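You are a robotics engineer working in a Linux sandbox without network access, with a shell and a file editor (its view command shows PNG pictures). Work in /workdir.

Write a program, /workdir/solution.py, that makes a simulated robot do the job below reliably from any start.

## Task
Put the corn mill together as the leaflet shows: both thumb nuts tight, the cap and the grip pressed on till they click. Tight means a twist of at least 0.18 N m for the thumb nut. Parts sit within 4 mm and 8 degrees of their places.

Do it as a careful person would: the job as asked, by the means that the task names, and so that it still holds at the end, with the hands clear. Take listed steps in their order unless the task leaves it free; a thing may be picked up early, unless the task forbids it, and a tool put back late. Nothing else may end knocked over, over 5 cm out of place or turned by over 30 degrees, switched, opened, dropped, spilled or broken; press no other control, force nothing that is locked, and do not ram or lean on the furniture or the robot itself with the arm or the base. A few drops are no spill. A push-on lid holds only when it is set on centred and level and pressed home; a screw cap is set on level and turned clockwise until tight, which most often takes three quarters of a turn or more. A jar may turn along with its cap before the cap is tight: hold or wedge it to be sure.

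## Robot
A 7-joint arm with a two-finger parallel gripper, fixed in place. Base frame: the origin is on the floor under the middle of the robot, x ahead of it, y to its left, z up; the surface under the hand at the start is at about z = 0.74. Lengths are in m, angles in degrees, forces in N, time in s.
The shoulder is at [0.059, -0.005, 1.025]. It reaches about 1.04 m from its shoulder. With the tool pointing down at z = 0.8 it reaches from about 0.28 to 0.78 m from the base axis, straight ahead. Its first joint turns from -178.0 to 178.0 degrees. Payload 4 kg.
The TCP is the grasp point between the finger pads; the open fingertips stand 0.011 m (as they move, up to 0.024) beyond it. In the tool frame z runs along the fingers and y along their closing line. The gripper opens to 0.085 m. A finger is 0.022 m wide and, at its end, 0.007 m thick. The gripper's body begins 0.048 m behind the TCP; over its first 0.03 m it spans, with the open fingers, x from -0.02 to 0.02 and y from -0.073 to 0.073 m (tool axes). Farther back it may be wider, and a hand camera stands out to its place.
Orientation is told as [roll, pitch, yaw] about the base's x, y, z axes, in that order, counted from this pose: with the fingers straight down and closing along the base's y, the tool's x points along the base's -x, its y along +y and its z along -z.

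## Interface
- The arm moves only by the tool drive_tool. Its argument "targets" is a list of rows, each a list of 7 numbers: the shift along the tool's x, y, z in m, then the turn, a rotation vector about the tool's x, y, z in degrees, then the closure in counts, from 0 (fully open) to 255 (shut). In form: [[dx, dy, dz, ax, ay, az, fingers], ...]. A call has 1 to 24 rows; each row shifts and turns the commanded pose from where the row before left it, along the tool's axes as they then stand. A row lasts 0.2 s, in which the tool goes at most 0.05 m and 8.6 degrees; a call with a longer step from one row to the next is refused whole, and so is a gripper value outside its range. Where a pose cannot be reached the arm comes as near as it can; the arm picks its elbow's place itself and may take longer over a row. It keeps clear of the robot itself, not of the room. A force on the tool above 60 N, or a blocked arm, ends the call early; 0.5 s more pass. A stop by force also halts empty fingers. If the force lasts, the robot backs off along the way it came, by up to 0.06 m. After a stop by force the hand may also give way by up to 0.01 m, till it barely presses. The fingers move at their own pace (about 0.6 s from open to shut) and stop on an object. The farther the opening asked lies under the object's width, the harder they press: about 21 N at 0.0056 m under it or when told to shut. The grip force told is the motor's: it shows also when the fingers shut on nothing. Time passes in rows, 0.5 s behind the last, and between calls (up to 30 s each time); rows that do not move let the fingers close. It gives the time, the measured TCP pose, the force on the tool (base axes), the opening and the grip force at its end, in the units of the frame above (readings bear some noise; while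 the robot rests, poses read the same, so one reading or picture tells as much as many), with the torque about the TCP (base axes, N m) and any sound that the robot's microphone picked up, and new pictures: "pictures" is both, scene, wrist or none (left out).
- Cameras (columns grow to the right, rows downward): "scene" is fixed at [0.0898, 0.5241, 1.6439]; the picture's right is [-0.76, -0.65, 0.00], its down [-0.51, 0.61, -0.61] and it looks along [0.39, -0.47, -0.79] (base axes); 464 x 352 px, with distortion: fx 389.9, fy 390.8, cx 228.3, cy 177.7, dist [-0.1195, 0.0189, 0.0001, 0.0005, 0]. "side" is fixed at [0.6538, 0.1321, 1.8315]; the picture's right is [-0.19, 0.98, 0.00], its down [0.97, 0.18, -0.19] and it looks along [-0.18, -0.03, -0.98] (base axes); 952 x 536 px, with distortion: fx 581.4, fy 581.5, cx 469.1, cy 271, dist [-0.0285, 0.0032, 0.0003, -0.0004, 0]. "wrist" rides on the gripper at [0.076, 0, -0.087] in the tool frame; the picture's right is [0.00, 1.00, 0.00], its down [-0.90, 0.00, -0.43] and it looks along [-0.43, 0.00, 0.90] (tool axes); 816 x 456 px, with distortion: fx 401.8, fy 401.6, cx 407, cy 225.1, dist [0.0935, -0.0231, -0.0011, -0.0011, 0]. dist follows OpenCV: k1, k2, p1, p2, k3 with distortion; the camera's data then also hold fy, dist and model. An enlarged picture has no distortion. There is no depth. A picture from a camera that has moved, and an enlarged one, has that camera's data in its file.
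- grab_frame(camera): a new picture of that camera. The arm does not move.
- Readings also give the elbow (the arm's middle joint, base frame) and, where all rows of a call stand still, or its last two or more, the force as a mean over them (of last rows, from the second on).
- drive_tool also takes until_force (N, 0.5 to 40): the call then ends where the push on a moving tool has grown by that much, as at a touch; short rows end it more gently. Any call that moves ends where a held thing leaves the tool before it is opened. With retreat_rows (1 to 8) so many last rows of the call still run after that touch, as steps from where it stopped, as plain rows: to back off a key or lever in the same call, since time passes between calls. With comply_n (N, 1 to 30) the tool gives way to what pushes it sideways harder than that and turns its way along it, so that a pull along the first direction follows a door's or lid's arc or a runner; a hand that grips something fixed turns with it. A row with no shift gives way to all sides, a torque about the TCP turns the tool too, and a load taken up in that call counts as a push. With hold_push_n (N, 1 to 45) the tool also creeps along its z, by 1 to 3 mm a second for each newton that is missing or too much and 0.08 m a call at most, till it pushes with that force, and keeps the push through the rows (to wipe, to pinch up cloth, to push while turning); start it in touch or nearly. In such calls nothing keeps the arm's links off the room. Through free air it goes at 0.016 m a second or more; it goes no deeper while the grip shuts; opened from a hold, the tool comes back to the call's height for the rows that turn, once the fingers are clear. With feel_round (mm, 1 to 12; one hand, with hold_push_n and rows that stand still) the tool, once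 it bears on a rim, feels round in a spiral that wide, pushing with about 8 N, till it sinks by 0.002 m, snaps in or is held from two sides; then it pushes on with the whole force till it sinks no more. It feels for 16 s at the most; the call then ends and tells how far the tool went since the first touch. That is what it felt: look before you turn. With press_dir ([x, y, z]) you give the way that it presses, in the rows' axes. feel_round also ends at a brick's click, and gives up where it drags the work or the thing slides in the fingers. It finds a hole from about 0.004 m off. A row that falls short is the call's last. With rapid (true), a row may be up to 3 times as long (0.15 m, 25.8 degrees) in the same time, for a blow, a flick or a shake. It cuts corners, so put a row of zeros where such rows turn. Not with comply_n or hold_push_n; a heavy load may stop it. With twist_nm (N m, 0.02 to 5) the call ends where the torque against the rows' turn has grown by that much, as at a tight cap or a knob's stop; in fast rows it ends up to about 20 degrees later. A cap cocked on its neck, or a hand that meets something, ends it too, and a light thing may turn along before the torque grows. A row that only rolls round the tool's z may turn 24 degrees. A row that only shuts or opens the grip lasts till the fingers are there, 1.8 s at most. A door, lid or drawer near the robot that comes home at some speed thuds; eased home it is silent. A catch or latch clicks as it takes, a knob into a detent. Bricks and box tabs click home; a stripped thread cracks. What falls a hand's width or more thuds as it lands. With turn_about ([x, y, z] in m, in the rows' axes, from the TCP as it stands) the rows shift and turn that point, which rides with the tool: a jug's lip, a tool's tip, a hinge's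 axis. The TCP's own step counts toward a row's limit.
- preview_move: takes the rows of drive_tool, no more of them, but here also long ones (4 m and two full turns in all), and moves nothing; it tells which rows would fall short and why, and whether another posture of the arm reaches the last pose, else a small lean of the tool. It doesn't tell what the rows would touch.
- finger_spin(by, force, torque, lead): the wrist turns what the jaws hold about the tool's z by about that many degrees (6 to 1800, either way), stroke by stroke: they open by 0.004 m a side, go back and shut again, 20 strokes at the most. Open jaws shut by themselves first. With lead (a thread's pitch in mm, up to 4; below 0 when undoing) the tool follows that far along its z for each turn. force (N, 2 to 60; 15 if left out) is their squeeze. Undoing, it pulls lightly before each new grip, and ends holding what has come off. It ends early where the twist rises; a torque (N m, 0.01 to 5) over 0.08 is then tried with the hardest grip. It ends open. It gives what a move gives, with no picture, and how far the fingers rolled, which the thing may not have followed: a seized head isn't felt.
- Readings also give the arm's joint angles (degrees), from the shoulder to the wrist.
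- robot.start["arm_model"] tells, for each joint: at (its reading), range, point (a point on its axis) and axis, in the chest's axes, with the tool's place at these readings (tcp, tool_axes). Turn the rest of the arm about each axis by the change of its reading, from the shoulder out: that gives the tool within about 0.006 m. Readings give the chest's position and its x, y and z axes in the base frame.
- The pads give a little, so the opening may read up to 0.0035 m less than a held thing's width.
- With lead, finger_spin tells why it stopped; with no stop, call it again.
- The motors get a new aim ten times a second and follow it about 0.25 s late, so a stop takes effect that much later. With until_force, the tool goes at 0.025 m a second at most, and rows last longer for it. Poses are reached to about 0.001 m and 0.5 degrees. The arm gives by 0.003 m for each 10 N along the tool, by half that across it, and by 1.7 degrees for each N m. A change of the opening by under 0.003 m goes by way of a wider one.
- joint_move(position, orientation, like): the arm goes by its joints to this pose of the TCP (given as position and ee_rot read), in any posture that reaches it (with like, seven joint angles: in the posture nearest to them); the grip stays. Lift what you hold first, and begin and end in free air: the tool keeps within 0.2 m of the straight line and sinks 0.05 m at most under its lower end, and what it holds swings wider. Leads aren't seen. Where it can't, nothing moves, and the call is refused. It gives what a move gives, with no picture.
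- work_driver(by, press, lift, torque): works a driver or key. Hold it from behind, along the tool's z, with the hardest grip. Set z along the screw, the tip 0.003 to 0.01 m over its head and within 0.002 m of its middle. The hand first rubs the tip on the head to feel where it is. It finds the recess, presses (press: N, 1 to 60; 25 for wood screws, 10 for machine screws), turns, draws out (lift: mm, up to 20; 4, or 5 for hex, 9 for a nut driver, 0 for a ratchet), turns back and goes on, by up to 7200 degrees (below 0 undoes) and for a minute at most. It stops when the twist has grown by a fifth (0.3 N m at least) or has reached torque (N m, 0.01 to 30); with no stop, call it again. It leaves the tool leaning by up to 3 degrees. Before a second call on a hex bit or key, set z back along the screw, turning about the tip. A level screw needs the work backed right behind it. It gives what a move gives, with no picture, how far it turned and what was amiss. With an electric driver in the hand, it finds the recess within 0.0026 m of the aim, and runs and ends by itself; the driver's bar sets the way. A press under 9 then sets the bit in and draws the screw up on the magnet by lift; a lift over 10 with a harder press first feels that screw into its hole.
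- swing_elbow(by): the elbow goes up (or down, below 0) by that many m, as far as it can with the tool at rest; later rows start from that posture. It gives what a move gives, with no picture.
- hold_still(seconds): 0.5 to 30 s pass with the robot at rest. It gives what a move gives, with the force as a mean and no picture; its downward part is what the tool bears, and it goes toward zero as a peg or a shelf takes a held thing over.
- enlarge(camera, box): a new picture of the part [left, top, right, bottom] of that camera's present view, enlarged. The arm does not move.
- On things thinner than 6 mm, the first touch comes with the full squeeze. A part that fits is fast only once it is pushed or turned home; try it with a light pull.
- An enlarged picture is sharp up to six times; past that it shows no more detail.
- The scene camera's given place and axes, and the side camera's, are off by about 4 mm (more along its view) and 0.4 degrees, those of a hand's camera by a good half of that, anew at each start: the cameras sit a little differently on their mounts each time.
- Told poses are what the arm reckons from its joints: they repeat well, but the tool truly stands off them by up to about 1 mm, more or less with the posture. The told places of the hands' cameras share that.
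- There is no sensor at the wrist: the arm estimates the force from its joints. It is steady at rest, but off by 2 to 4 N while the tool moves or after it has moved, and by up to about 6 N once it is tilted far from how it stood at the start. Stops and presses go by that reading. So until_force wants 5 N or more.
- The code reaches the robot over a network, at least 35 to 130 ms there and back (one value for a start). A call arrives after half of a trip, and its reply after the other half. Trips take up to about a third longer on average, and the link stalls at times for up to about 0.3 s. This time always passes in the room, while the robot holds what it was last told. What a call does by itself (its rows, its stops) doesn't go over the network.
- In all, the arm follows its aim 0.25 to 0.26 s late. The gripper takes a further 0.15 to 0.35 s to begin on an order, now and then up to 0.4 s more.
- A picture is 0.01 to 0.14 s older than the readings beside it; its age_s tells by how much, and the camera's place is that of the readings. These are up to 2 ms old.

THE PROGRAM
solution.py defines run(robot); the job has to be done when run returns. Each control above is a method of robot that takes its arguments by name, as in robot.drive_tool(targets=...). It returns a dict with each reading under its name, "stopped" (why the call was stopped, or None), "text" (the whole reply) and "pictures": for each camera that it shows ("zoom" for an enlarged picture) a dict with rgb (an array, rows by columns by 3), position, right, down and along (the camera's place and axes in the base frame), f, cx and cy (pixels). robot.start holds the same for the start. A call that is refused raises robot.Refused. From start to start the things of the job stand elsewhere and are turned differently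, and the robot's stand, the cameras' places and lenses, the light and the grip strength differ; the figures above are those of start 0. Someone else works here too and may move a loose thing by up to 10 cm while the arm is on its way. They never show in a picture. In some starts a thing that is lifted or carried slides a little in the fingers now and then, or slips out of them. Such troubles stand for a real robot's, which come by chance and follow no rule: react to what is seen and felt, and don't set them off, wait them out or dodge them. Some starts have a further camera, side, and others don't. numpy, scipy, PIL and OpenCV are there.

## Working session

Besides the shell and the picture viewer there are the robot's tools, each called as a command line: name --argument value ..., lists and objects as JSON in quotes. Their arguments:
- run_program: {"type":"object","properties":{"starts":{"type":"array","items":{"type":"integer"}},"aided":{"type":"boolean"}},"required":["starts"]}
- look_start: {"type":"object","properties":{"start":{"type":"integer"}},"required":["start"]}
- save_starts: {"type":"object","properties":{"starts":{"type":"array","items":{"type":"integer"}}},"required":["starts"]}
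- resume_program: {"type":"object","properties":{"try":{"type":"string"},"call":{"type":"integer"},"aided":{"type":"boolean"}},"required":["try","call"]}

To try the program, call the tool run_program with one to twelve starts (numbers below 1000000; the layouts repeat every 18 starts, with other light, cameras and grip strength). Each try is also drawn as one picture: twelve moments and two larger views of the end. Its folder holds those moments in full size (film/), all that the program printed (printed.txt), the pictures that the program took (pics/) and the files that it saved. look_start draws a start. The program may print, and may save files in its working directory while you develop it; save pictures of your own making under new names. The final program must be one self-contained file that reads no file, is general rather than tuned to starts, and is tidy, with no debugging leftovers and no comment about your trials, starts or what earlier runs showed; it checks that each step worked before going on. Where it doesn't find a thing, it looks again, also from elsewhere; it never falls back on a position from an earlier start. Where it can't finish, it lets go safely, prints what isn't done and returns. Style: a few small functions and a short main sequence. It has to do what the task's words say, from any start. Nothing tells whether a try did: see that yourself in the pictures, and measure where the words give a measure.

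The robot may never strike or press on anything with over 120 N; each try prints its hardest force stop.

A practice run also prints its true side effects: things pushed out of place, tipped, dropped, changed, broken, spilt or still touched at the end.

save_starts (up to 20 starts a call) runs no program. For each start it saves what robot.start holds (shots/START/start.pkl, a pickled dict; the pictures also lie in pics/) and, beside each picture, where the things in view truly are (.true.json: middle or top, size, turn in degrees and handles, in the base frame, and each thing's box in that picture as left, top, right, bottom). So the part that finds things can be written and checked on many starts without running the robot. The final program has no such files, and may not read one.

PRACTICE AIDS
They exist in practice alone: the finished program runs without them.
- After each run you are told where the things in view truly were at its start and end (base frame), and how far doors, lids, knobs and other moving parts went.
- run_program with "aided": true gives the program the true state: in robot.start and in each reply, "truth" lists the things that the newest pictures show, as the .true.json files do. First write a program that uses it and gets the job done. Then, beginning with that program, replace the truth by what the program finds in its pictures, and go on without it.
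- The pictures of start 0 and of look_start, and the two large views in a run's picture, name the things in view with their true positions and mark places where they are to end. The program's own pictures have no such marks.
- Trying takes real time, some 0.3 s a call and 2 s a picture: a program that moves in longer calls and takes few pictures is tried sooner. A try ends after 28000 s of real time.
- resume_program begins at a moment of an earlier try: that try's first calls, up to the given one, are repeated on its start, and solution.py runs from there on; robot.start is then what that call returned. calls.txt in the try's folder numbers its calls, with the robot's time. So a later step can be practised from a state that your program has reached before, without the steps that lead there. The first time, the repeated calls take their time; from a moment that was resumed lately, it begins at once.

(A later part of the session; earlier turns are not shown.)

```bash
cd /workdir && cat src/55_look.py
```

```text
# ---------------------------------------------------------------- finding things

FLAT = spread([4, 4, 0.2], [0.05, 0.05, 3])
FREE = spread([4, 4, 3], [7, 7, 4])

# Rounds of pictures from above: azimuths, and the camera's distance from the shoulder and its height.
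ROUNDS = [((35, 15, -5, -25, -45, -65), 0.49, 1.30), ((-75, -55, -35, -15, 5, 25, 45), 0.36, 1.27),
          ((40, 12, -16, -44, -72), 0.62, 1.20)]


def level_under(bench, points):
    level = np.full(len(points), TABLE)
    for board in bench.boards:
        if board.T is not None:
            over = (np.abs(apply(inverse(board.T), points)[:, :2]) < BOARD.high[:2] - MM).all(1)
            level[over] = TABLE + BOARD.high[2]
    return level


def levels_near(bench, spot, reach=0.012):
    return np.unique(level_under(bench, spot + reach * np.array([turn(Z, a) @ X for a in range(0, 360, 30)])))


def leanings(bench, thing, T):
    """The poses in which a thing near T may lean on the edge of a board."""
    found, middle = [], apply(T, thing.shape.middle)
    for side in (side for board in bench.boards if board.T is not None for side in board.alike(board.T)):
        out, along, _ = (apply(inverse(side) @ T, thing.shape.hull) - BOARD.high * X).T
        if out.min() < 8 * MM and out.max() > -4 * MM and np.abs(along).min() < BOARD.high[1]:
            for angle in (6, 15, 24) if thing.shape.radius > 0.04 else (15, 30, 45):
                leaned = pose(middle, turn(side[:3, 1], angle)) @ shifted(T, -middle)
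                points = apply(leaned, thing.shape.cloud)
                found.append(shifted(leaned, Z * (level_under(bench, points) - points[:, 2]).max()))
    return found


def showing(thing, T, views):
    """The three nearest of the views that show a thing at T."""
    views = [v for v in views if v.shows(apply(T, thing.shape.hull[::5])).mean() > 0.4]
    return sorted(views, key=lambda v: np.linalg.norm(v.T[:3, 3] - T[:3, 3]))[:3]


def refit(bench, thing, T, views):
    """Fits a thing near T to pictures from above: (pose, score)."""
    views = showing(thing, T, views)
    return fit(thing.shape, T, views, FLAT, (4, 2, 1), bench.others(thing, *bench.boards)) if views else (T, 0)


def likeliest(bench, survey, thing):
    """The pose that the survey suggests for a thing, or None."""
    loose, found = thing in bench.parts, []
    taken = [(b.middle, 0.2) for b in bench.boards if b.T is not None and thing in bench.boards]
    for rest, level in itertools.product(range(len(thing.rests)), (0, BOARD.high[2]) if loose else (0,)):
        for score, T in survey.proposals(thing, rest, TABLE + level, 10):
            middle = apply(T, thing.shape.middle)
            if loose:
                score -= 0.1 * (rest > 0) + 2 * max(np.linalg.norm(middle - bench.mill.middle) - 0.5, 0)
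                score -= 0.15 * (np.abs(levels_near(bench, middle) - TABLE - level).min() > MM)
            if all(np.linalg.norm(spot - middle) > room for spot, room in taken + thing.misses):
                found.append((score, T))
    found.sort(key=lambda c: -c[0])
    best = (0.8 if loose else 1.0, None)
    for score, T in (c for c in found[:7] if c[0] > found[0][0] - 0.3):
        T, matched = refit(bench, thing, T, survey.views)
        best = max(best, (score + matched, T), key=lambda c: c[0])
    return best[1]


def locate(bench, views):
    """Gives a rough pose to each thing that has none; what is known hides its place from the rest."""
    survey, hiding = Survey(views), []
    order = sorted(bench.parts, key=lambda p: (p.T is None, p.name == "spindle", -p.shape.radius))
    for thing in [bench.leaflet, bench.mill, bench.napkin, *bench.boards, *order]:
        if thing.T is None:
            survey.cover(hiding)
            hiding = []
            if thing is bench.napkin:
                thing.shape, thing.T = survey.napkin()
            else:
                thing.T = likeliest(bench, survey, thing)
        if thing is bench.mill and thing.T is None:
            return
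        if thing.T is not None and thing not in bench.boards:
            hiding.append((thing.shape, thing.T))


def guesses(bench, thing, T, middle):
    """The poses in which a thing may lie that was seen from afar, turned about as in T, with its middle there."""
    if thing.shape.radius < 0.04:
        turns = [turn(Z, a) @ R for R in thing.rests for a in range(0, 360, 360 if abs(R[2, 2]) > 0.99 else 30)]
    else:
        turns = [T[:3, :3], turn(Z, 180) @ T[:3, :3]][:1 + (thing.period == 360)]
    flat = [thing.resting(R, middle, level) for level in levels_near(bench, middle) for R in turns]
    return flat + [T for start in flat[:1 + (thing.period == 360)] for T in leanings(bench, thing, start)]


def best_fit(bench, thing, starts, views):
    """The best of the fits from these poses: (pose, score). Things that float or sink into a board score less."""
    others = bench.others(thing, *bench.boards)

    def judged(start, reaches):
        T, matched = fit(thing.shape, start, views, FREE, reaches, others)
        gap = bench.gap(thing.shape, T, 0.02, [t for t in bench.standing() if t not in bench.boards])
        return T, matched - 40 * max(abs(gap) - 2 * MM, 0)

    rough = sorted((judged(T, (4, 2.5, 1.2)) for T in starts), key=lambda c: -c[1])
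    T, score = max((judged(T, (2, 1, 0.6, 0.4)) for T, _ in rough[:3]), key=lambda c: c[1])
    up = T[:3, :3] @ min((R[2] for R in thing.rests), key=lambda up: between(T[:3, :3] @ up, Z))
    if between(up, Z) < 4:
        middle, bottom = apply(T, thing.shape.middle), apply(T, thing.shape.hull)[:, 2].min()
        level = min(levels_near(bench, middle), key=lambda z: abs(z - bottom))
        flat, matched = fit(thing.shape, thing.resting(swing(up, Z) @ T[:3, :3], middle, level), views, FLAT,
                            (1.5, 0.7, 0.4), others)
        if matched > score - 0.04:
            return flat, matched
    return T, score


def look_at(bench, points, distance, wish, margin=0.025):
    """A picture of the points from that distance; wish gives the cost of the camera's orientation."""
    arm, middle, choices = bench.arm, (points.min(0) + points.max(0)) / 2, []
    for slant, azimuth in [(0, 0), *itertools.product((22, 42), range(0, 360, 30))]:
        for roll in range(0, 360, 30):
            R = turn(Z, azimuth) @ turn(Y, slant) @ turn(Z, roll) @ DOWN
            T = pose(middle - distance * R[:, 2], R) @ inverse(CAMERA)
            choices.append((bench.pose_cost(T) + angle_of(inverse(arm.aim) @ T) / 120 + wish(R), T))
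    for cost, T in sorted(choices, key=lambda c: c[0]):
        if cost < np.inf and bench.passes([T], 0.03, TABLE + 0.145):
            bench.travel(T)
            return bench.picture(points, margin)
    raise Trouble("no place to look from")


def two_looks(bench, points, distance=0.33):
    first = look_at(bench, points, distance, lambda R: abs(between(R[:, 2], -Z) - 22) / 50)
    return [first, look_at(bench, points, distance, lambda R: max(0, 40 - between(R[:, 2], first.T[:3, 2])) / 10)]


def inspect(bench, part):
    """Looks closely at a roughly found part; it may turn out to be its like, or nothing."""
    rough, middle, views = part.T, part.middle, two_looks(bench, apply(part.T, part.shape.hull))
    kinds = {p.shape: p for p in [*bench.loose(), part] if p is part or p.tint == part.tint == "brass" and not p.score}
    part.T = None
    (T, score), found = max(((best_fit(bench, p, guesses(bench, p, rough, middle), views), p) for p in kinds.values()),
                            key=lambda c: c[0][1])
    note(bench, f"inspect {part.name}: {found.name} {score:.2f} at {T[:3, 3].round(3)} tilt {tilt_of(T):.0f}")
    if score < (0.38 if found.name in ("spindle", "drawer") else 0.5):
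        part.misses.append((middle, 0.02))
    else:
        part.T, found.T, found.score = found.T, T, score
        bench.footing.append(T[:3, 3])


def openness(bench, T, views):
    """Above zero if the drawer's opening shows where it would with the mill at T, below zero if a wall does."""
    contrasts = []
    for view in views:
        reds = []
        for xs in ((-20, -10, 0, 10, 20), (-55, -45, -38, 38, 45, 55)):
            points = apply(T, np.array([(x, -60.5, z) for x in xs for z in range(18, 44, 4)]) * MM)
            seen = view.shows(points, [(BODY, T), *bench.others(bench.mill)])
            if seen.mean() > 0.4 and between(view.T[:3, 3] - points[0], -T[:3, 1]) < 78:
                reds.append(np.median(sample(view.rgb, view.project(points[seen])[0])[:, 0]) + 8.0)
        if len(reds) == 2:
            contrasts.append(np.log(reds[1] / reds[0]) - 0.3)
    return np.median(contrasts) if contrasts else 0


def inspect_mill(bench):
    """Finds the mill's exact pose and its front from three sides, and corrects the camera's mount on the way."""
    mill, views = bench.mill, []
    for way in ((0, -1, -1), (0, 0, -1), (0, 1, -1)):
        def wish(R):
            return between(R[:, 2], mill.T[:3, :3] @ way) / 15 + sum(
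                max(0, 80 - between(R[:, 0], v.T[:3, 0])) / 40 for v in views)
        views.append(look_at(bench, apply(mill.T, BODY.hull), 0.36, wish, 0.015))
    for yaw in (0, 7, -7, 14, -14):
        T, score = fit(BODY, mill.T @ pose(R=turn(Z, yaw)), views, FLAT, (5, 3, 1.5, 0.7), bench.others(mill))
        if score > 0.45:
            break
    if score > 0.3:
        T, score = fit(BODY, T, views, FLAT, (3, 1.5, 0.7, 0.4), bench.others(mill), learn=True)
    fronts = [(openness(bench, side, views), side) for side in mill.alike(T)]
    note(bench, f"mill {score:.2f} at {T[:3, 3].round(4)} {heading(T[:3, 0]):.1f} {[round(f[0], 2) for f in fronts]}")
    if score < 0.4 or not (bench.parts[0].mounted or abs(fronts[0][0] - fronts[1][0]) > 0.1):
        raise Trouble("the mill does not show clearly")
    bench.shift_mill(T if bench.parts[0].mounted else max(fronts, key=lambda f: f[0])[1])
    mill.score = score


def go_overhead(bench, azimuth, distance, height):
    """Lifts the hand and takes it over the table for a picture, open and in the arm's usual posture."""
    arm, R = bench.arm, turn(Z, azimuth) @ turn(Y, -7) @ turn(Z, 90) @ DOWN
    T = pose(arm.shoulder * [1, 1, 0] + turn(Z, azimuth) @ [distance, 0, height], R) @ inverse(CAMERA)
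    if arm.aim[2, 3] < 1.1:
        arm.move(bench.raised(arm.aim, 1.12))
    if arm.opening < OPEN:
        arm.fingers(OPEN)
    try:
        arm.unwind(T)
    except Trouble:
        arm.unroll()
        bench.travel(T)


def forget_moved(bench, views):
    """Drops the poses of the things that the views do not show in their places."""
    for thing in bench.standing(bench.leaflet, bench.napkin, *(p for p in bench.parts if p.mounted)):
        T, matched = refit(bench, thing, thing.T, views)
        if showing(thing, T, views) and (matched < 0.3 or np.linalg.norm(T[:3, 3] - thing.T[:3, 3]) > 5 * MM):
            note(bench, f"forgetting {thing.name} {matched:.2f}")
            thing.T = thing.score = None


def search(bench, wanted):
    """Looks over the table, round after round, till the mill and the wanted parts are found."""
    views, before = [], bench.mill.T
    for part in bench.parts:
        part.misses = []
    for azimuths, distance, height in ROUNDS:
        for azimuth in azimuths:
            go_overhead(bench, azimuth, distance, height)
            views.append(bench.picture())
        if len(views) == len(azimuths):
            forget_moved(bench, views)
        for _ in range(2):
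            locate(bench, views)
            if bench.mill.T is None:
                break
            if not bench.mill.score:
                if before is not None:
                    now, bench.mill.T = bench.mill.T, before
                    bench.shift_mill(min(bench.mill.alike(now), key=lambda T: angle_of(inverse(before) @ T)))
                inspect_mill(bench)
            while rough := [p for p in bench.loose() if p.T is not None and not p.score]:
                inspect(bench, min(rough, key=lambda p: np.linalg.norm(p.middle - bench.arm.aim[:3, 3])))
            if all(part.score for part in wanted):
                return
    missing = [t.name for t in (bench.mill, *wanted) if not t.score]
    if not bench.mill.score or not wanted[0].score:
        raise Trouble(f"not found: {', '.join(missing)}")


def unwind(bench):
    go_overhead(bench, ROUNDS[0][0][0], *ROUNDS[0][1:])


def calibrate(bench):
    """Corrects the camera's mount by how it sees the finger pads."""
    unwind(bench)
    view = bench.picture()
    view.covers = []
    fit(pads(bench.arm.width), view.tool, [view], spread(0.01, 0.01), (4, 3, 2, 1, 0.5, 0.4), learn=True)
```

```bash
cd /workdir && cat src/60_handle.py
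```

```text
# ---------------------------------------------------------------- taking and putting

def forget(thing):
    thing.T, thing.score, thing.mounted = None, None, False


def pick_up(bench, part, plan):
    """Takes a part as planned, after a last look at it. Returns the plan's goal."""
    arm, grasp, part.T = bench.arm, plan.grasp, plan.start
    depth = fingertip(grasp.width) * MM - apply(inverse(grasp.take), part.shape.hull)[:, 2].min()
    bench.travel(bench.raised(backed(part.T @ grasp.take, max(0.06, depth + 0.012)), 0),
                 min(grasp.width + 2 * plan.spare, OPEN))
    view = bench.picture(apply(part.T, part.shape.hull), 0.02)
    T, matched = fit(part.shape, part.T, [view], spread([3, 3, 0.3], [0.3, 0.3, 3]), others=bench.others(part))
    note(bench, f"pick {part.name} cost {plan.cost:.1f} lean {grasp.lean} seen {matched:.2f}/{part.score:.2f} {((T - part.T)[:3, 3] / MM).round(1)}")
    if matched < 0.55 * part.score:
        forget(part)
        raise Trouble(f"the {part.name} is not where it was")
    part.T, tool = T, T @ grasp.take
    for T in (backed(tool, 0.022), tool):
        if arm.feel(T, 8, 5 * MM) and np.linalg.norm(arm.pose[:3, 3] - tool[:3, 3]) > 2.5 * MM:
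            forget(part)
            raise Trouble(f"the fingers met something on their way to the {part.name}")
        arm.settle(T, within=0.5 * MM)
    arm.fingers(0)
    bench.grasp = grasp
    if not holding(bench) or arm.width > grasp.width + 2.5:
        note(bench, f" width {arm.width:.1f}")
        forget(part)
        raise Trouble(f"the fingers did not shut on the {part.name} as they should")
    bench.held, bench.hold = part, inverse(grasp.T)
    arm.move(shifted(arm.aim, 0.02 * Z), 0.01)
    return plan.goal


def holding(bench):
    return bench.arm.width > max(0.7 * bench.grasp.width - 1.5, 1.5) and bench.arm.reading["grip_force"] > 8


def check_hold(bench, view):
    """Finds how the part lies in the fingers, also if it has slid or turned in them."""
    part, pinch = bench.held, view.tool @ pose((fingertip(bench.arm.width) - 6) * MM * Z)
    expected, others = view.tool @ bench.hold, bench.others()

    def tried(start, loose, reaches):
        return fit(part.shape, start, [view], loose, reaches, others, view.tool[:3, :3],
                   pivot=apply(inverse(start), pinch[:3, 3]))

    if not holding(bench):
        raise Trouble(f"the {part.name} has left the fingers")
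    T, matched = tried(expected, spread([1.2, 0.3, 0.7], [0.3, 1.5, 0.3]), (2, 1, 0.5, 0.3))
    first = better = matched
    if matched < 0.8 * part.score:
        loose = spread([3, 0.3, 3], [4, 6, 1])
        starts = [pinch @ pose(np.array([x, 0, z]) * MM, turn(Y, a)) @ inverse(pinch) @ expected
                  for x in (-6, 0, 6) for z in (-2, 4, 10, 16, 22) for a in (-20, -8, 0, 8, 20)]
        rough = sorted((tried(start, loose, (3, 1.5)) for start in starts), key=lambda c: -c[1])
        slid, better = max((tried(start, loose, (1.5, 0.7, 0.4)) for start, _ in rough[:8]), key=lambda c: c[1])
        if better > 1.25 * matched + 0.04:
            T, matched = slid, better
    change = inverse(view.tool) @ T @ inverse(bench.hold)
    note(bench, f" hold {first:.2f} {better:.2f} w {bench.arm.width:.1f} {(change[:3, 3] / MM).round(1)} {np.degrees(rotvec(change[:3, :3])).round(1)}")
    if matched > 0.3:
        bench.hold = inverse(view.tool) @ T


def hover(bench, goal, entry):
    """Holds the part clear of its goal, and sees how it lies in the fingers. Returns the picture of both."""
    part = bench.held
    bench.travel(shifted(goal, entry + HOVER * Z) @ inverse(bench.hold))
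    view = bench.picture(np.vstack([apply(T, part.shape.hull) for T in (bench.arm.pose @ bench.hold, goal)]), 0.025)
    check_hold(bench, view)
    view.covers.append((part.shape, view.tool @ bench.hold))
    return view


def insist_on_grasp(bench):
    """Objects to a part that has slid too far in the fingers to be fitted."""
    part, slip = bench.held, bench.grasp.T @ bench.hold
    degrees, aside = (7, 7 * MM) if part.shape.radius > 0.035 else (4, 2 * MM)
    if tilt_of(slip) > degrees or np.linalg.norm(slip[:2, 3]) > aside:
        raise Trouble(f"the {part.name} has slid in the fingers")


def aim_at(bench, goal, base, view):
    """The goal on a base, as the base's place in the picture has it."""
    loose = spread([1.2, 1.2, 0.2], [0.05, 0.05, 0.3 if base is bench.mill else 3])
    T, matched = fit(base.shape, base.T, [view], loose, (2, 1, 0.5, 0.3), bench.others(base))
    note(bench, f" base {matched:.2f} {((T - base.T)[:3, 3] / MM).round(1)}")
    if matched < 0.3:
        bench.mill.score = None
        raise Trouble(f"the {base.name} is not where it was")
    return T @ inverse(base.T) @ goal


def lower(bench, goal, heights, up=Z, beyond=7 * MM):
    """Lowers the held part till it rests, taking aim anew over each height. Returns how far over the goal it is."""
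    arm, tool = bench.arm, goal @ inverse(bench.hold)
    for height in heights:
        if arm.feel(shifted(tool, (height + 4 * MM) * up), step=5 * MM):
            break
        arm.settle(shifted(tool, (height + 4 * MM) * up), bench.hold[:3, 3])
    else:
        arm.feel(shifted(tool, -beyond * up))
    note(bench, f" down {(((arm.pose @ bench.hold) - goal)[:3, 3] / MM).round(1)}")
    return (arm.pose @ bench.hold - goal)[:3, 3] @ up


def let_go(bench):
    arm, part = bench.arm, bench.held
    part.T, bench.held = arm.pose @ bench.hold, None
    arm.fingers(min(bench.grasp.width + 6, OPEN))
    arm.feel(backed(arm.aim, 0.02), 12, 5 * MM)
    arm.move(bench.raised(backed(arm.aim, 0.045), 0), 0.02)


def put_down(bench, goal):
    """Sets the held part on the table at the goal, and looks how it came to rest."""
    part = bench.held
    hover(bench, goal, 0 * Z)
    if abs(lower(bench, goal, [0.002], beyond=0.02)) > 0.017:
        bench.refused.append((PILLAR, pose(goal[:3, 3])))
        raise Trouble(f"the {part.name} found no level place")
    let_go(bench)
    view = bench.picture(apply(goal, part.shape.hull), 0.02)
    part.T, matched = fit(part.shape, goal, [view], FLAT, others=bench.others(part))
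    note(bench, f" put {matched:.2f} {((part.T - goal)[:3, 3] / MM).round(1)}")
    if matched < 0.8 * part.score or tilt_of(goal) > 10:
        part.score = None
        inspect(bench, part)


def in_the_way(shape, T, zones, margin):
    return any(zone.gap_to(apply(inverse(place) @ T, shape.cloud), margin) < margin for zone, place in zones)


def free_spots(bench, part, zones):
    """Spots on the table in easy reach, outside the zones; the roomiest and handiest come first."""
    known = np.vstack([apply(t.T, t.shape.hull) for t in bench.standing()] + bench.footing)
    table, spots = cv2.boxPoints(cv2.minAreaRect(np.float32(known[:, :2]))), []
    for reach, azimuth in itertools.product(np.arange(0.34, 0.65, 0.02), range(-85, 60, 3)):
        spot = bench.arm.shoulder * [1, 1, 0] + turn(Z, azimuth) @ [reach, 0, TABLE]
        if cv2.pointPolygonTest(table, tuple(spot[:2]), True) > 0 and len(levels_near(bench, spot, 0.025)) == 1:
            room = min([bench.gap(PILLAR, pose(spot), 0.09, [part, *bench.boards], False)] +
                       [0.03 + zone.gap_to(apply(inverse(T), spot + PILLAR.cloud), 1) for zone, T in zones])
            if room > 0.042:
                spots.append((2 * abs(reach - 0.48) + 0.4 * np.linalg.norm(spot - part.middle) - 6 * room, spot))
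    return [spot for _, spot in sorted(spots, key=lambda c: c[0])]


def free_places(bench, part, zones, rest=np.eye(3)):
    """Poses in which a part rests level and clear of everything, on a few spots."""
    def fits(T):
        points = apply(T, part.shape.hull)
        rim = np.vstack([points + 0.008 * way for way in (X, -X, Y, -Y)])
        return np.ptp(level_under(bench, rim)) == 0 and not in_the_way(part.shape, T, zones, 0.014) \
            and bench.gap(part.shape, T, 0.03, [part, *bench.boards], False) >= 0.03

    places, used = [], []
    for spot in free_spots(bench, part, zones):
        if len(used) < 4 and all(np.linalg.norm(spot - other) > 0.07 for other in used):
            turned = (part.resting(turn(Z, yaw) @ rest, spot, levels_near(bench, spot)[0]) for yaw in range(0, 360, 30))
            if found := list(filter(fits, turned)):
                places += found
                used.append(spot)
    return places


def halfway_places(bench, part, zones, goals):
    """Poses in which a part lies so that it can go on to one of the goals."""
    now, found = part.T, []
    for rest in part.rests[1:]:
        for part.T in free_places(bench, part, zones, rest):
            if len(found) < 8 and (plan := bench.plan(part, goals)):
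                found.append((plan.cost, part.T))
    part.T = now
    return [T for _, T in sorted(found, key=lambda c: c[0])[:4]]


def set_aside(bench, part, zones=()):
    """Stands a part upright on a free place, or lays it halfway there, or moves a neighbour that hems it in."""
    zones = [*zones, *bench.refused, *drawer_way(bench, bench.mill.T)]
    places = free_places(bench, part, zones)
    plan = bench.plan(part, places)
    if not plan and tilt_of(part.T) > 50:
        plan = bench.plan(part, halfway_places(bench, part, zones, places))
    if plan:
        return put_down(bench, pick_up(bench, part, plan))
    gaps = [(p.shape.distance(apply(inverse(p.T), part.middle)), p) for p in bench.loose() if p.score and p is not part]
    for gap, neighbour in sorted(gaps, key=lambda c: c[0]):
        around = Shape([rod(part.shape.radius / MM + 80, -50, 100)]), pose(part.middle)
        if gap < part.shape.radius + 0.08 and (
                plan := bench.plan(neighbour, free_places(bench, neighbour, [*zones, around]))):
            return put_down(bench, pick_up(bench, neighbour, plan))
    raise Trouble(f"no way to take hold of the {part.name}")


def fetch(bench, part, goals, entry):
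    """Takes a part so that it can go to one of the goals, by way of a free place if it lies badly. Returns that goal."""
    for dearest in (6, 8, 8, 8, 8):
        if not part.score:
            search(bench, [part])
        if plan := bench.plan(part, goals, entry, part.lean, dearest):
            return pick_up(bench, part, plan)
        set_aside(bench, part)
    raise Trouble(f"no grasp takes the {part.name} to its place")


def recover(bench):
    """Gets the hand empty and clear of everything after a trouble."""
    arm, part = bench.arm, bench.held
    if part and holding(bench):
        arm.move(bench.raised(arm.aim, arm.aim[2, 3] + 0.04), 0.01)
        grasp, zones = Grasp(inverse(bench.hold), bench.grasp.width, 0, 0), bench.refused + drawer_way(bench, bench.mill.T)
        goals = (bench.best_place(part, grasp, free_places(bench, part, zones, rest), 0 * Z)[1] for rest in part.rests)
        put_down(bench, next((goal for goal in goals if goal is not None), part.T))
    else:
        if part:
            forget(part)
        bench.held = None
        arm.fingers(min(max(arm.width + 6, arm.opening), OPEN))
        arm.feel(backed(arm.aim, 0.02), 12, 5 * MM)
    arm.move(bench.raised(arm.aim, 1.06))
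```

```bash
cd /workdir && cat src/70_steps.py src/80_main.py; cat my/devtail.py my/build.sh my/resume.py
```

```text
# ---------------------------------------------------------------- the steps of the leaflet

DRAWER_WAY = Shape([Box(-35, 35, -200, -75, 12.5, 90), Box(-60, 60, -180, -75, 15, 90), Box(-85, 85, -215, -75, 58, 200)])
YARD = Shape([Box(-125, 125, -115, 115, 0, 170)])
DRAWER_OUT, DRAWER_RUN = 0.04, 0.068
SAG = pose(R=turn(Y, 2.3))


def drawer_way(bench, T):
    """The room that the drawer and the hand still need in front of the mill at T."""
    return [] if bench.parts[0].mounted else [(DRAWER_WAY, T)]


def upright(T, point, yaw):
    """The pose of the tool pointing down at a point (mm) of the frame T."""
    return T @ pose(np.array(point) * MM, turn(Z, yaw) @ DOWN)


def blocking(things, zones, margin):
    return [t for t in things if t.T is not None and in_the_way(t.shape, t.T, zones, margin)]


def hemmed_in(bench):
    """The parts that the hand would hardly get at once the mill has grown."""
    bench.tower.T = bench.mill.T
    found = [p for p in bench.loose() if p.home[2, 3] > 0.1 and p.score
             and np.linalg.norm(p.middle - bench.mill.middle) < 0.26 and not bench.plan(p, p.alike(p.T), bound=6)]
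    bench.tower.T = None
    return found


def workable(bench, T, strain):
    """Whether the hand reaches all places of the mill at T with this little strain, and the drawer has its way."""
    tops = [[bench.arm.strain(upright(T, (x, 0, z), yaw)) for yaw in range(0, 360, 45)]
            for x, z in ((-POST, 215), (POST, 215), (CRANK_ARM, 260))]
    front = [[max(bench.arm.strain(upright(T, (0, y, 60), yaw)) for y in (-165, -96)) for yaw in (90, -90)]]
    return all(min(strains) < strain for strains in tops + front * len(drawer_way(bench, T))) \
        and not blocking([bench.leaflet, bench.napkin], drawer_way(bench, T), (0.8 - strain) * 0.03 + 0.002)


def tow_track(bench):
    """The poses along the shortest straight and free way to a handy place for the mill; none if it needs none."""
    start, parts = bench.mill.T, bench.standing(*bench.scenery)
    if workable(bench, start, 0.75):
        return []
    inward, tracks = heading(bench.arm.shoulder - start[:3, 3]), []
    for side in sorted(range(-75, 76, 5), key=abs):
        track = []
        for length in np.arange(0.01, 0.17, 0.01):
            track.append(shifted(start, turn(Z, inward + side) @ X * length))
            if bench.gap(BODY, track[-1], 0.01, parts, False) < min(0.008, 0.1 * length):
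                break
            if workable(bench, track[-1], 0.4):
                tracks.append(track)
                break
    return min(tracks, key=len, default=[])


def tow(bench, shift):
    """Takes the mill by its seat and draws it along; the fingers close along the way as nearly as the posts allow."""
    arm, mill = bench.arm, bench.mill
    tools = [T for yaw in range(0, 360, 10) for T in [upright(mill.T, (0, 0, 83.5 + fingertip(72)), yaw)]
             if all(bench.gap(hand(85), backed(T, up), 4 * MM) >= 4 * MM for up in (0, 0.03))]
    if not tools:
        raise Trouble("the hand finds no room at the mill's seat")
    T = min(tools, key=lambda T: bench.pose_cost(T) + bench.pose_cost(shifted(T, shift)) + 4 * abs(T[:3, 0] @ unit(shift)))
    bench.travel(bench.raised(backed(T, 0.1), 0), OPEN)
    mill.score = None
    if not arm.feel(T, 8, 5 * MM):
        arm.fingers(0)
        if 68 < arm.width < 75:
            arm.feel(shifted(T, shift + 3 * MM * unit(shift)), 35, 4 * MM)
            note(bench, f" towed {((arm.pose - T)[:3, 3] / MM).round(1)} of {(shift / MM).round(1)} {arm.reading['force']} w {arm.width:.1f}")
            bench.shift_mill(shifted(mill.T, (arm.pose[:3, 3] - T[:3, 3]) * [1, 1, 0]))
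        arm.fingers(OPEN)
    arm.move(bench.raised(backed(arm.aim, 0.11), 0), 0.02)
    inspect_mill(bench)


def make_room(bench):
    """Brings the mill within reach, and clears the drawer's way and the narrow places round the mill."""
    for _ in range(12):
        track = tow_track(bench)
        swept, yard = [(BODY, T) for T in track], [(YARD, T) for T in track[-1:]]
        way = drawer_way(bench, (track or [bench.mill.T])[-1])
        parts = blocking(bench.loose(), swept, 0.012) + blocking(bench.loose()[1:], way, 0.003)
        parts += [p for p in blocking(bench.loose(), yard, MM) if not blocking([p], [(YARD, bench.mill.T)], MM)]
        note(bench, f"room: tow {len(track)} blocking {[p.name for p in parts]}")
        if parts := parts or (not track and hemmed_in(bench)):
            set_aside(bench, parts[0], swept + yard + way)
        elif track:
            tow(bench, track[-1][:3, 3] - bench.mill.T[:3, 3])
        else:
            return
    raise Trouble("the drawer's way stays blocked")


def confirm(bench, part, home):
    """Checks by a picture that a part sits in its place, and counts it as mounted only then."""
    points, others = apply(home, part.shape.hull), bench.others(part)
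    T, matched = fit(part.shape, home, [bench.picture(points, 0.02)], spread([1.5, 1.5, 0.3], [0.3, 0.3, 2]),
                     (2, 1, 0.5, 0.3), others)
    note(bench, f" confirm {matched:.2f} {((inverse(home) @ T)[:3, 3] / MM).round(1)} {angle_of(inverse(home) @ T):.1f}")
    if matched < 0.6 * part.score or np.linalg.norm(T[:3, 3] - home[:3, 3]) > 2.5 * MM:
        views = two_looks(bench, points, 0.27)
        starts = [shifted(home, height * MM * Z) for height in (0, 5, 10, 17, 25)]
        T, matched = max((fit(part.shape, T, views, FREE, (4, 2, 1, 0.5), others) for T in starts), key=lambda c: c[1])
        note(bench, f" again {matched:.2f} {((inverse(home) @ T)[:3, 3] / MM).round(1)} {angle_of(inverse(home) @ T):.1f}")
        if matched < 0.5 * part.score:
            forget(part)
            raise Trouble(f"the {part.name} does not show in its place")
    part.T = T
    if np.linalg.norm(T[:3, 3] - home[:3, 3]) > 3.5 * MM or angle_of(inverse(home) @ T) > 6:
        raise Trouble(f"the {part.name} is not quite in its place")
    part.mounted = True


def thread_bar(bench, goal, dodge):
    """Lowers the held bar over the spindle's square, centres its hole on the pin, and takes it past the shoulder."""
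    arm, spindle = bench.arm, bench.parts[2]
    if lower(bench, goal, [0.0555], beyond=-0.035) < 0.038:
        view = bench.picture(apply(spindle.T, PIN.hull), 0.012)
        loose, bar = spread([2, 2, 0.05], 0.05), view.tool @ bench.hold
        pin, matched = fit(PIN, spindle.T, [view], loose, (3, 2, 1, 0.5, 0.25), [(BAR, bar)])
        bar, _ = fit(BAR, bar, [view], loose, (1, 0.5, 0.25), [(PIN, pin)])
        offset = (apply(pin, PIN.middle) - bar[:3, 3]) * [1, 1, 0] * (matched > 0.35)
        centred = shifted(arm.pose, offset + 0.6 * dodge)
        arm.settle(centred, bench.hold[:3, 3], 0.25 * MM)
        note(bench, f" pin {matched:.2f} {(offset / MM).round(2)} left {((arm.pose - centred)[:3, 3] / MM).round(2)}")
        arm.feel(shifted(arm.aim, -0.011 * Z))
    return (arm.pose @ bench.hold - goal)[2, 3]


def seat(bench, part, base, home, short=4.5 * MM):
    """Fetches a part and lowers it to its home on the base, or at most short over it. Returns where that home is."""
    arm, up = bench.arm, home[:3, 2]
    goal = fetch(bench, part, part.alike(home), part.entry[0] * up)
    for dodge in (0 * X, 0 * X, *(turn(Z, a) @ X * 0.7 * MM for a in (0, 180, 90, 270))):
        view = hover(bench, goal, part.entry[0] * up)
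        insist_on_grasp(bench)
        aim = aim_at(bench, goal, base, view)
        if part.name != "bar":
            height = lower(bench, shifted(aim, dodge), part.entry, up, 7 * MM if base is bench.mill else 2 * MM)
        elif (height := thread_bar(bench, aim, dodge)) < 0.027:
            height = lower(bench, shifted(aim, dodge), part.entry[1:])
        if -4.5 * MM < height < short or arm.clicked:
            return aim
        arm.move(shifted(arm.aim, (part.entry[0] + 0.012 - height) * up), 0.01)
    bench.mill.score = None
    raise Trouble(f"the {part.name} does not go down into its place")


def set_on(bench, part, settling=np.eye(4)):
    home = seat(bench, part, bench.mill, bench.mill.T @ part.home)
    let_go(bench)
    confirm(bench, part, home @ settling)


def slide_in(bench, drawer):
    """Sets the drawer's end on the sill, slides it into its opening, and lets go of it there."""
    arm = bench.arm
    make_room(bench)
    out = -bench.mill.T[:3, 1]
    goal = fetch(bench, drawer, [shifted(bench.mill.T @ drawer.home, DRAWER_OUT * out + 2 * MM * Z)], DRAWER_RUN * out)
    hover(bench, goal, DRAWER_RUN * out)
    insist_on_grasp(bench)
    tool = goal @ inverse(bench.hold)
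    before = shifted(tool, 0.062 * out + 3 * MM * Z)
    if not arm.feel(before, step=4 * MM):
        arm.settle(before, apply(bench.hold, DRAWER.high * Y))
        for inward, down in ((0, 5.5 * MM), (0.014, 0), (0.048, -2 * MM)):
            if arm.feel(shifted(arm.aim, -inward * out - down * Z), step=4 * MM) and inward:
                break
    note(bench, f" in {((inverse(goal) @ arm.pose @ bench.hold)[:3, 3] / MM).round(1)}")
    if np.linalg.norm(arm.pose[:3, 3] - tool[:3, 3]) > 0.012:
        arm.move(shifted(tool, DRAWER_RUN * out), 0.01)
        bench.mill.score = None
        raise Trouble("the drawer does not go into its opening")
    let_go(bench)
    drawer.mounted = True


def fit_drawer(bench, drawer):
    """Slides the drawer in, and pushes it home with the backs of the shut fingers."""
    arm, again = bench.arm, drawer.mounted
    if not again:
        slide_in(bench, drawer)
    start, end = min(([upright(bench.mill.T, (0, y, 46), yaw) for y in (-158, -90)] for yaw in (90, -90)),
                     key=lambda poses: sum(map(bench.pose_cost, poses)))
    bench.travel(bench.raised(backed(start, 0.06), 0), 0)
    if not arm.feel(start, 8, 5 * MM):
        arm.feel(end, 8, 3 * MM)
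    beyond = (inverse(bench.mill.T) @ arm.pose)[1, 3] + 96.5 * MM
    note(bench, f" pushed {beyond / MM:.1f}")
    arm.move(blend(arm.aim, start, 0.2), 0.01)
    arm.move(bench.raised(backed(arm.aim, 0.09), 0), 0.02)
    if abs(beyond) > 3 * MM:
        bench.mill.score = None
        if again and beyond > 0:
            forget(drawer)
        raise Trouble("the drawer is not pushed home")
    drawer.T = bench.mill.T @ drawer.home


def spin(bench, by, torque):
    """Turns the nut between the fingers on. Returns whether the twist has reached the torque."""
    stopped = bench.arm.call("finger_spin", by=by, force=15, torque=torque, lead=1) or ""
    bench.arm.aim, bench.arm.opening = bench.arm.pose, 42
    note(bench, f" spin {bench.arm.reading.get('fingers rolled')} {stopped}")
    if stopped and "twist" not in stopped:
        raise Trouble(f"the nut does not turn on: {stopped}")
    return bool(stopped)


def fit_nut(bench, nut):
    arm = bench.arm
    if not nut.mounted:
        nut.T = seat(bench, nut, bench.mill, bench.mill.T @ nut.home, 7.8 * MM)
        bench.held, nut.mounted = None, True
        spin(bench, 360, 0.2)
    else:
        bench.travel(min((upright(nut.T, (0, 0, 70), yaw) for yaw in range(0, 360, 30)), key=bench.pose_cost), 42)
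    for _ in range(8):
        T = pose(apply(nut.T, (4 + fingertip(28)) * MM * Z), swing(arm.aim[:3, 2], -Z) @ arm.aim[:3, :3])
        arm.feel(T, 10, 4 * MM)
        arm.settle(T, within=0.5 * MM)
        if tight := spin(bench, 720, 0.2):
            spin(bench, 60, 0.33)
            break
    arm.move(bench.raised(backed(arm.aim, 0.065), 0), 0.02)
    arm.unroll()
    if not tight:
        raise Trouble("the nut does not get tight")
    confirm(bench, nut, nut.T)


def square_spindle(bench):
    """Turns the spindle's square in line with the bar, by pinching it."""
    arm = bench.arm
    T = min((upright(bench.mill.T, (0, 0, 184 + fingertip(8)), yaw) for yaw in range(0, 360, 90)),
            key=lambda T: sum(bench.pose_cost(T @ pose(R=turn(Z, a))) for a in (0, 30)))
    bench.travel(bench.raised(backed(T, 0.04), 0), 24)
    if not arm.feel(T, 8, 5 * MM):
        for _ in range(4):
            arm.settle(T)
            arm.fingers(0)
            note(bench, f" pinch {arm.width:.1f}")
            square = arm.width < 8.2
            arm.move(arm.aim @ pose(R=turn(Z, 0 if square else 27)))
            arm.fingers(24)
            arm.move(T)
            if square:
                return arm.move(bench.raised(backed(T, 0.04), 0), 0.02)
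    raise Trouble("the spindle's square does not turn in line")


def fit_crank(bench, crank):
    square_spindle(bench)
    set_on(bench, crank, SAG)


def swing_crank(bench, T):
    crank, _, grip = bench.parts[7:]
    crank.T = T
    if grip.mounted:
        grip.T = T @ inverse(crank.home) @ grip.home


def inspect_crank(bench, crank):
    """Finds how far the mounted crank has swung from the bar, and how it sags."""
    home, views = bench.mill.T @ crank.home, two_looks(bench, apply(crank.T, CRANK.hull), 0.28)
    for yaws in ([heading((inverse(home) @ crank.T)[:3, 0])], range(-180, 180, 6)):
        T, matched = max((fit(CRANK, home @ pose(R=turn(Z, yaw)) @ SAG, views, spread([1, 1, 0.4], [0.4, 1.5, 4]),
                              (4, 2, 1, 0.5, 0.3), bench.others(crank), home[:3, :3] @ turn(Z, yaw), pivot=0 * Z)
                          for yaw in yaws), key=lambda c: c[1])
        off = inverse(home) @ T
        note(bench, f" crank {matched:.2f} {(off[:3, 3] / MM).round(1)} {np.degrees(rotvec(off[:3, :3])).round(1)}")
        if matched > 0.45:
            swing_crank(bench, T)
            return heading(off[:3, 0])
    bench.mill.score = None
    raise Trouble("the crank does not show on the spindle")


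def true_crank(bench, crank):
    """Swings the mounted crank in line with the bar if it is not, by a pinch on its arm."""
    arm = bench.arm
    for _ in range(10):
        swung = inspect_crank(bench, crank)
        if abs(swung) < 3.5:
            return
        step = np.clip(swung, -25, 25)
        line_up = bench.mill.T @ pose(R=turn(Z, swung - step))
        T = min((upright(line_up, (36, 0, 182 + fingertip(13)), yaw) for yaw in (0, 180)), key=bench.pose_cost)
        bench.travel(bench.raised(backed(T, 0.07), 0), 30 + 1.8 * abs(step))
        if not arm.feel(T, 8, 5 * MM):
            arm.settle(T)
            for opening in (*np.arange(arm.opening, 16, -8), 0, 26):
                arm.fingers(opening)
            swing_crank(bench, line_up @ crank.home @ SAG)
        arm.move(bench.raised(backed(T, 0.07), 0), 0.02)
    raise Trouble("the crank does not swing in line")


def press_on(bench, part):
    """Sets the cap or the grip on its pin, and presses till it clicks."""
    arm, crank = bench.arm, bench.parts[7]
    true_crank(bench, crank)
    home = crank.T @ inverse(crank.home) @ part.home
    if part.name == "cap":
        home = pose(crank.T[:3, 3] + (part.home - crank.home)[:3, 3], bench.mill.T[:3, :3])
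    if not part.mounted:
        arm.clicked = False
        home = seat(bench, part, crank, home, 5 * MM)
        for _ in range(6):
            if not arm.clicked:
                arm.drive([shifted(arm.aim, -1.5 * MM * Z)])
                note(bench, f" press {(((arm.pose @ bench.hold) - home)[:3, 3] / MM).round(1)} {arm.reading['force']} {arm.clicked}")
        let_go(bench)
        part.mounted = arm.clicked
        if not arm.clicked:
            confirm(bench, part, home)
    if not arm.clicked:
        top = part.shape.high[2] / MM + fingertip(0)
        T = min((upright(home, (0, 0, top), yaw) for yaw in range(0, 360, 30)), key=bench.pose_cost)
        bench.travel(bench.raised(backed(T, 0.02), 0), 0)
        arm.feel(backed(T, -0.008), 20, MM)
        arm.move(bench.raised(backed(T, 0.05), 0), 0.02)
    if not arm.clicked:
        raise Trouble(f"the {part.name} has not clicked")
    if part.name == "grip":
        true_crank(bench, crank)


STEPS = {"drawer": fit_drawer, "nut": fit_nut, "crank": fit_crank, "cap": press_on, "grip": press_on}


# ---------------------------------------------------------------- the job

def note(bench, text):
    print(f"[{bench.arm.reading['t']:.0f}] {text}")


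def clear_hand(bench):
    """Recovers from a trouble; if the held part finds no place, it is lowered till it rests and let go."""
    for last in (False, False, True):
        try:
            if last and bench.held:
                bench.arm.feel(shifted(bench.arm.aim, -0.3 * Z), step=5 * MM)
                part = bench.held
                let_go(bench)
                forget(part)
            return recover(bench)
        except Exception as trouble:
            note(bench, f"TROUBLE in recovery: {trouble}")


def complete(bench, part):
    """Puts one part in its place, looking anew after each trouble. Returns whether that worked."""
    bench.arm.clicked = False
    for _ in range(8):
        try:
            bench.arm.lift_elbow()
            if bench.arm.twisted():
                note(bench, f"TWISTED {bench.arm.reading['joint angles']}")
                unwind(bench)
            if not all(thing.score for thing in (bench.mill, *bench.loose())):
                search(bench, [part, *bench.loose()])
            STEPS.get(part.name, set_on)(bench, part)
            return True
        except Exception as trouble:
            note(bench, f"TROUBLE {trouble}")
            clear_hand(bench)
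    return False


def run(robot):
    bench = Bench(robot)
    calibrate(bench)
    for index, part in enumerate(bench.parts):
        if not complete(bench, part):
            print("Not done:", ", ".join(p.name for p in bench.parts[index:]))
            break
    else:
        print("The mill is put together.")
    clear_hand(bench)


# ---- development only
import pickle, sys, time, traceback
_complete = complete
_log = open("log.txt", "w")


def note(bench, text):
    print(f"[{bench.arm.reading['t']:.0f}] {text}", file=_log, flush=True)
    if text.startswith("TROUBLE") and not isinstance(sys.exc_info()[1], Trouble):
        print(traceback.format_exc(), file=_log, flush=True)
        text = "TROUBLE BUG " + text
    if text.startswith(("TROUBLE", "TWISTED")):
        print(f"[{bench.arm.reading['t']:.0f}] {text[:90]}")


def snapshot(bench):
    things = [bench.mill, *bench.parts, *bench.scenery]
    return dict(things=[(t.T, t.score, t.mounted) for t in things], mount=(bench.mount.T, bench.mount.stiff),
                napkin=None if bench.napkin.shape is None else bench.napkin.shape.solids[0].outline / MM,
                footing=bench.footing, aim=bench.arm.aim, opening=bench.arm.opening, t=bench.arm.reading["t"],
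                start={k: v for k, v in bench.robot.start.items() if k != "pictures"},
                lens={k: (v.shape if k == "rgb" else v) for k, v in bench.lens.items()})


def complete(bench, part):
    pickle.dump(snapshot(bench), open(f"state{bench.parts.index(part)}.pkl", "wb"))
    note(bench, f"== {part.name} cpu {time.process_time():.0f} q {bench.arm.reading['joint angles']}")
    try:
        return _complete(bench, part)
    except Exception:
        print(traceback.format_exc()[-700:])
        raise
#!/bin/bash
# build.sh extra files...
cd /workdir; cat src/[0-8]*.py "$@" > solution.py; python3 -m py_compile solution.py


def restore(robot, folder, index):
    s = pickle.load(open(f"/workdir/runs/{folder}/state{index}.pkl", "rb"))
    lens = {**s["lens"], "rgb": np.zeros(s["lens"]["rgb"], np.uint8)}
    robot.start = {**s["start"], **robot.start, "pictures": {"wrist": lens}}
    robot.start["arm_model"], robot.start["chest position"] = s["start"]["arm_model"], s["start"]["chest position"]
    b = Bench(robot)
    for t, (T, score, mounted) in zip([b.mill, *b.parts, *b.scenery], s["things"]):
        t.T, t.score, t.mounted = T, score, mounted
    b.mount.T, b.mount.stiff = s["mount"]
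    if s["napkin"] is not None:
        b.napkin.shape = Shape([Lathe(s["napkin"])])
    b.footing, b.arm.aim, b.arm.opening = s["footing"], s["aim"], s["opening"]
    return b
```

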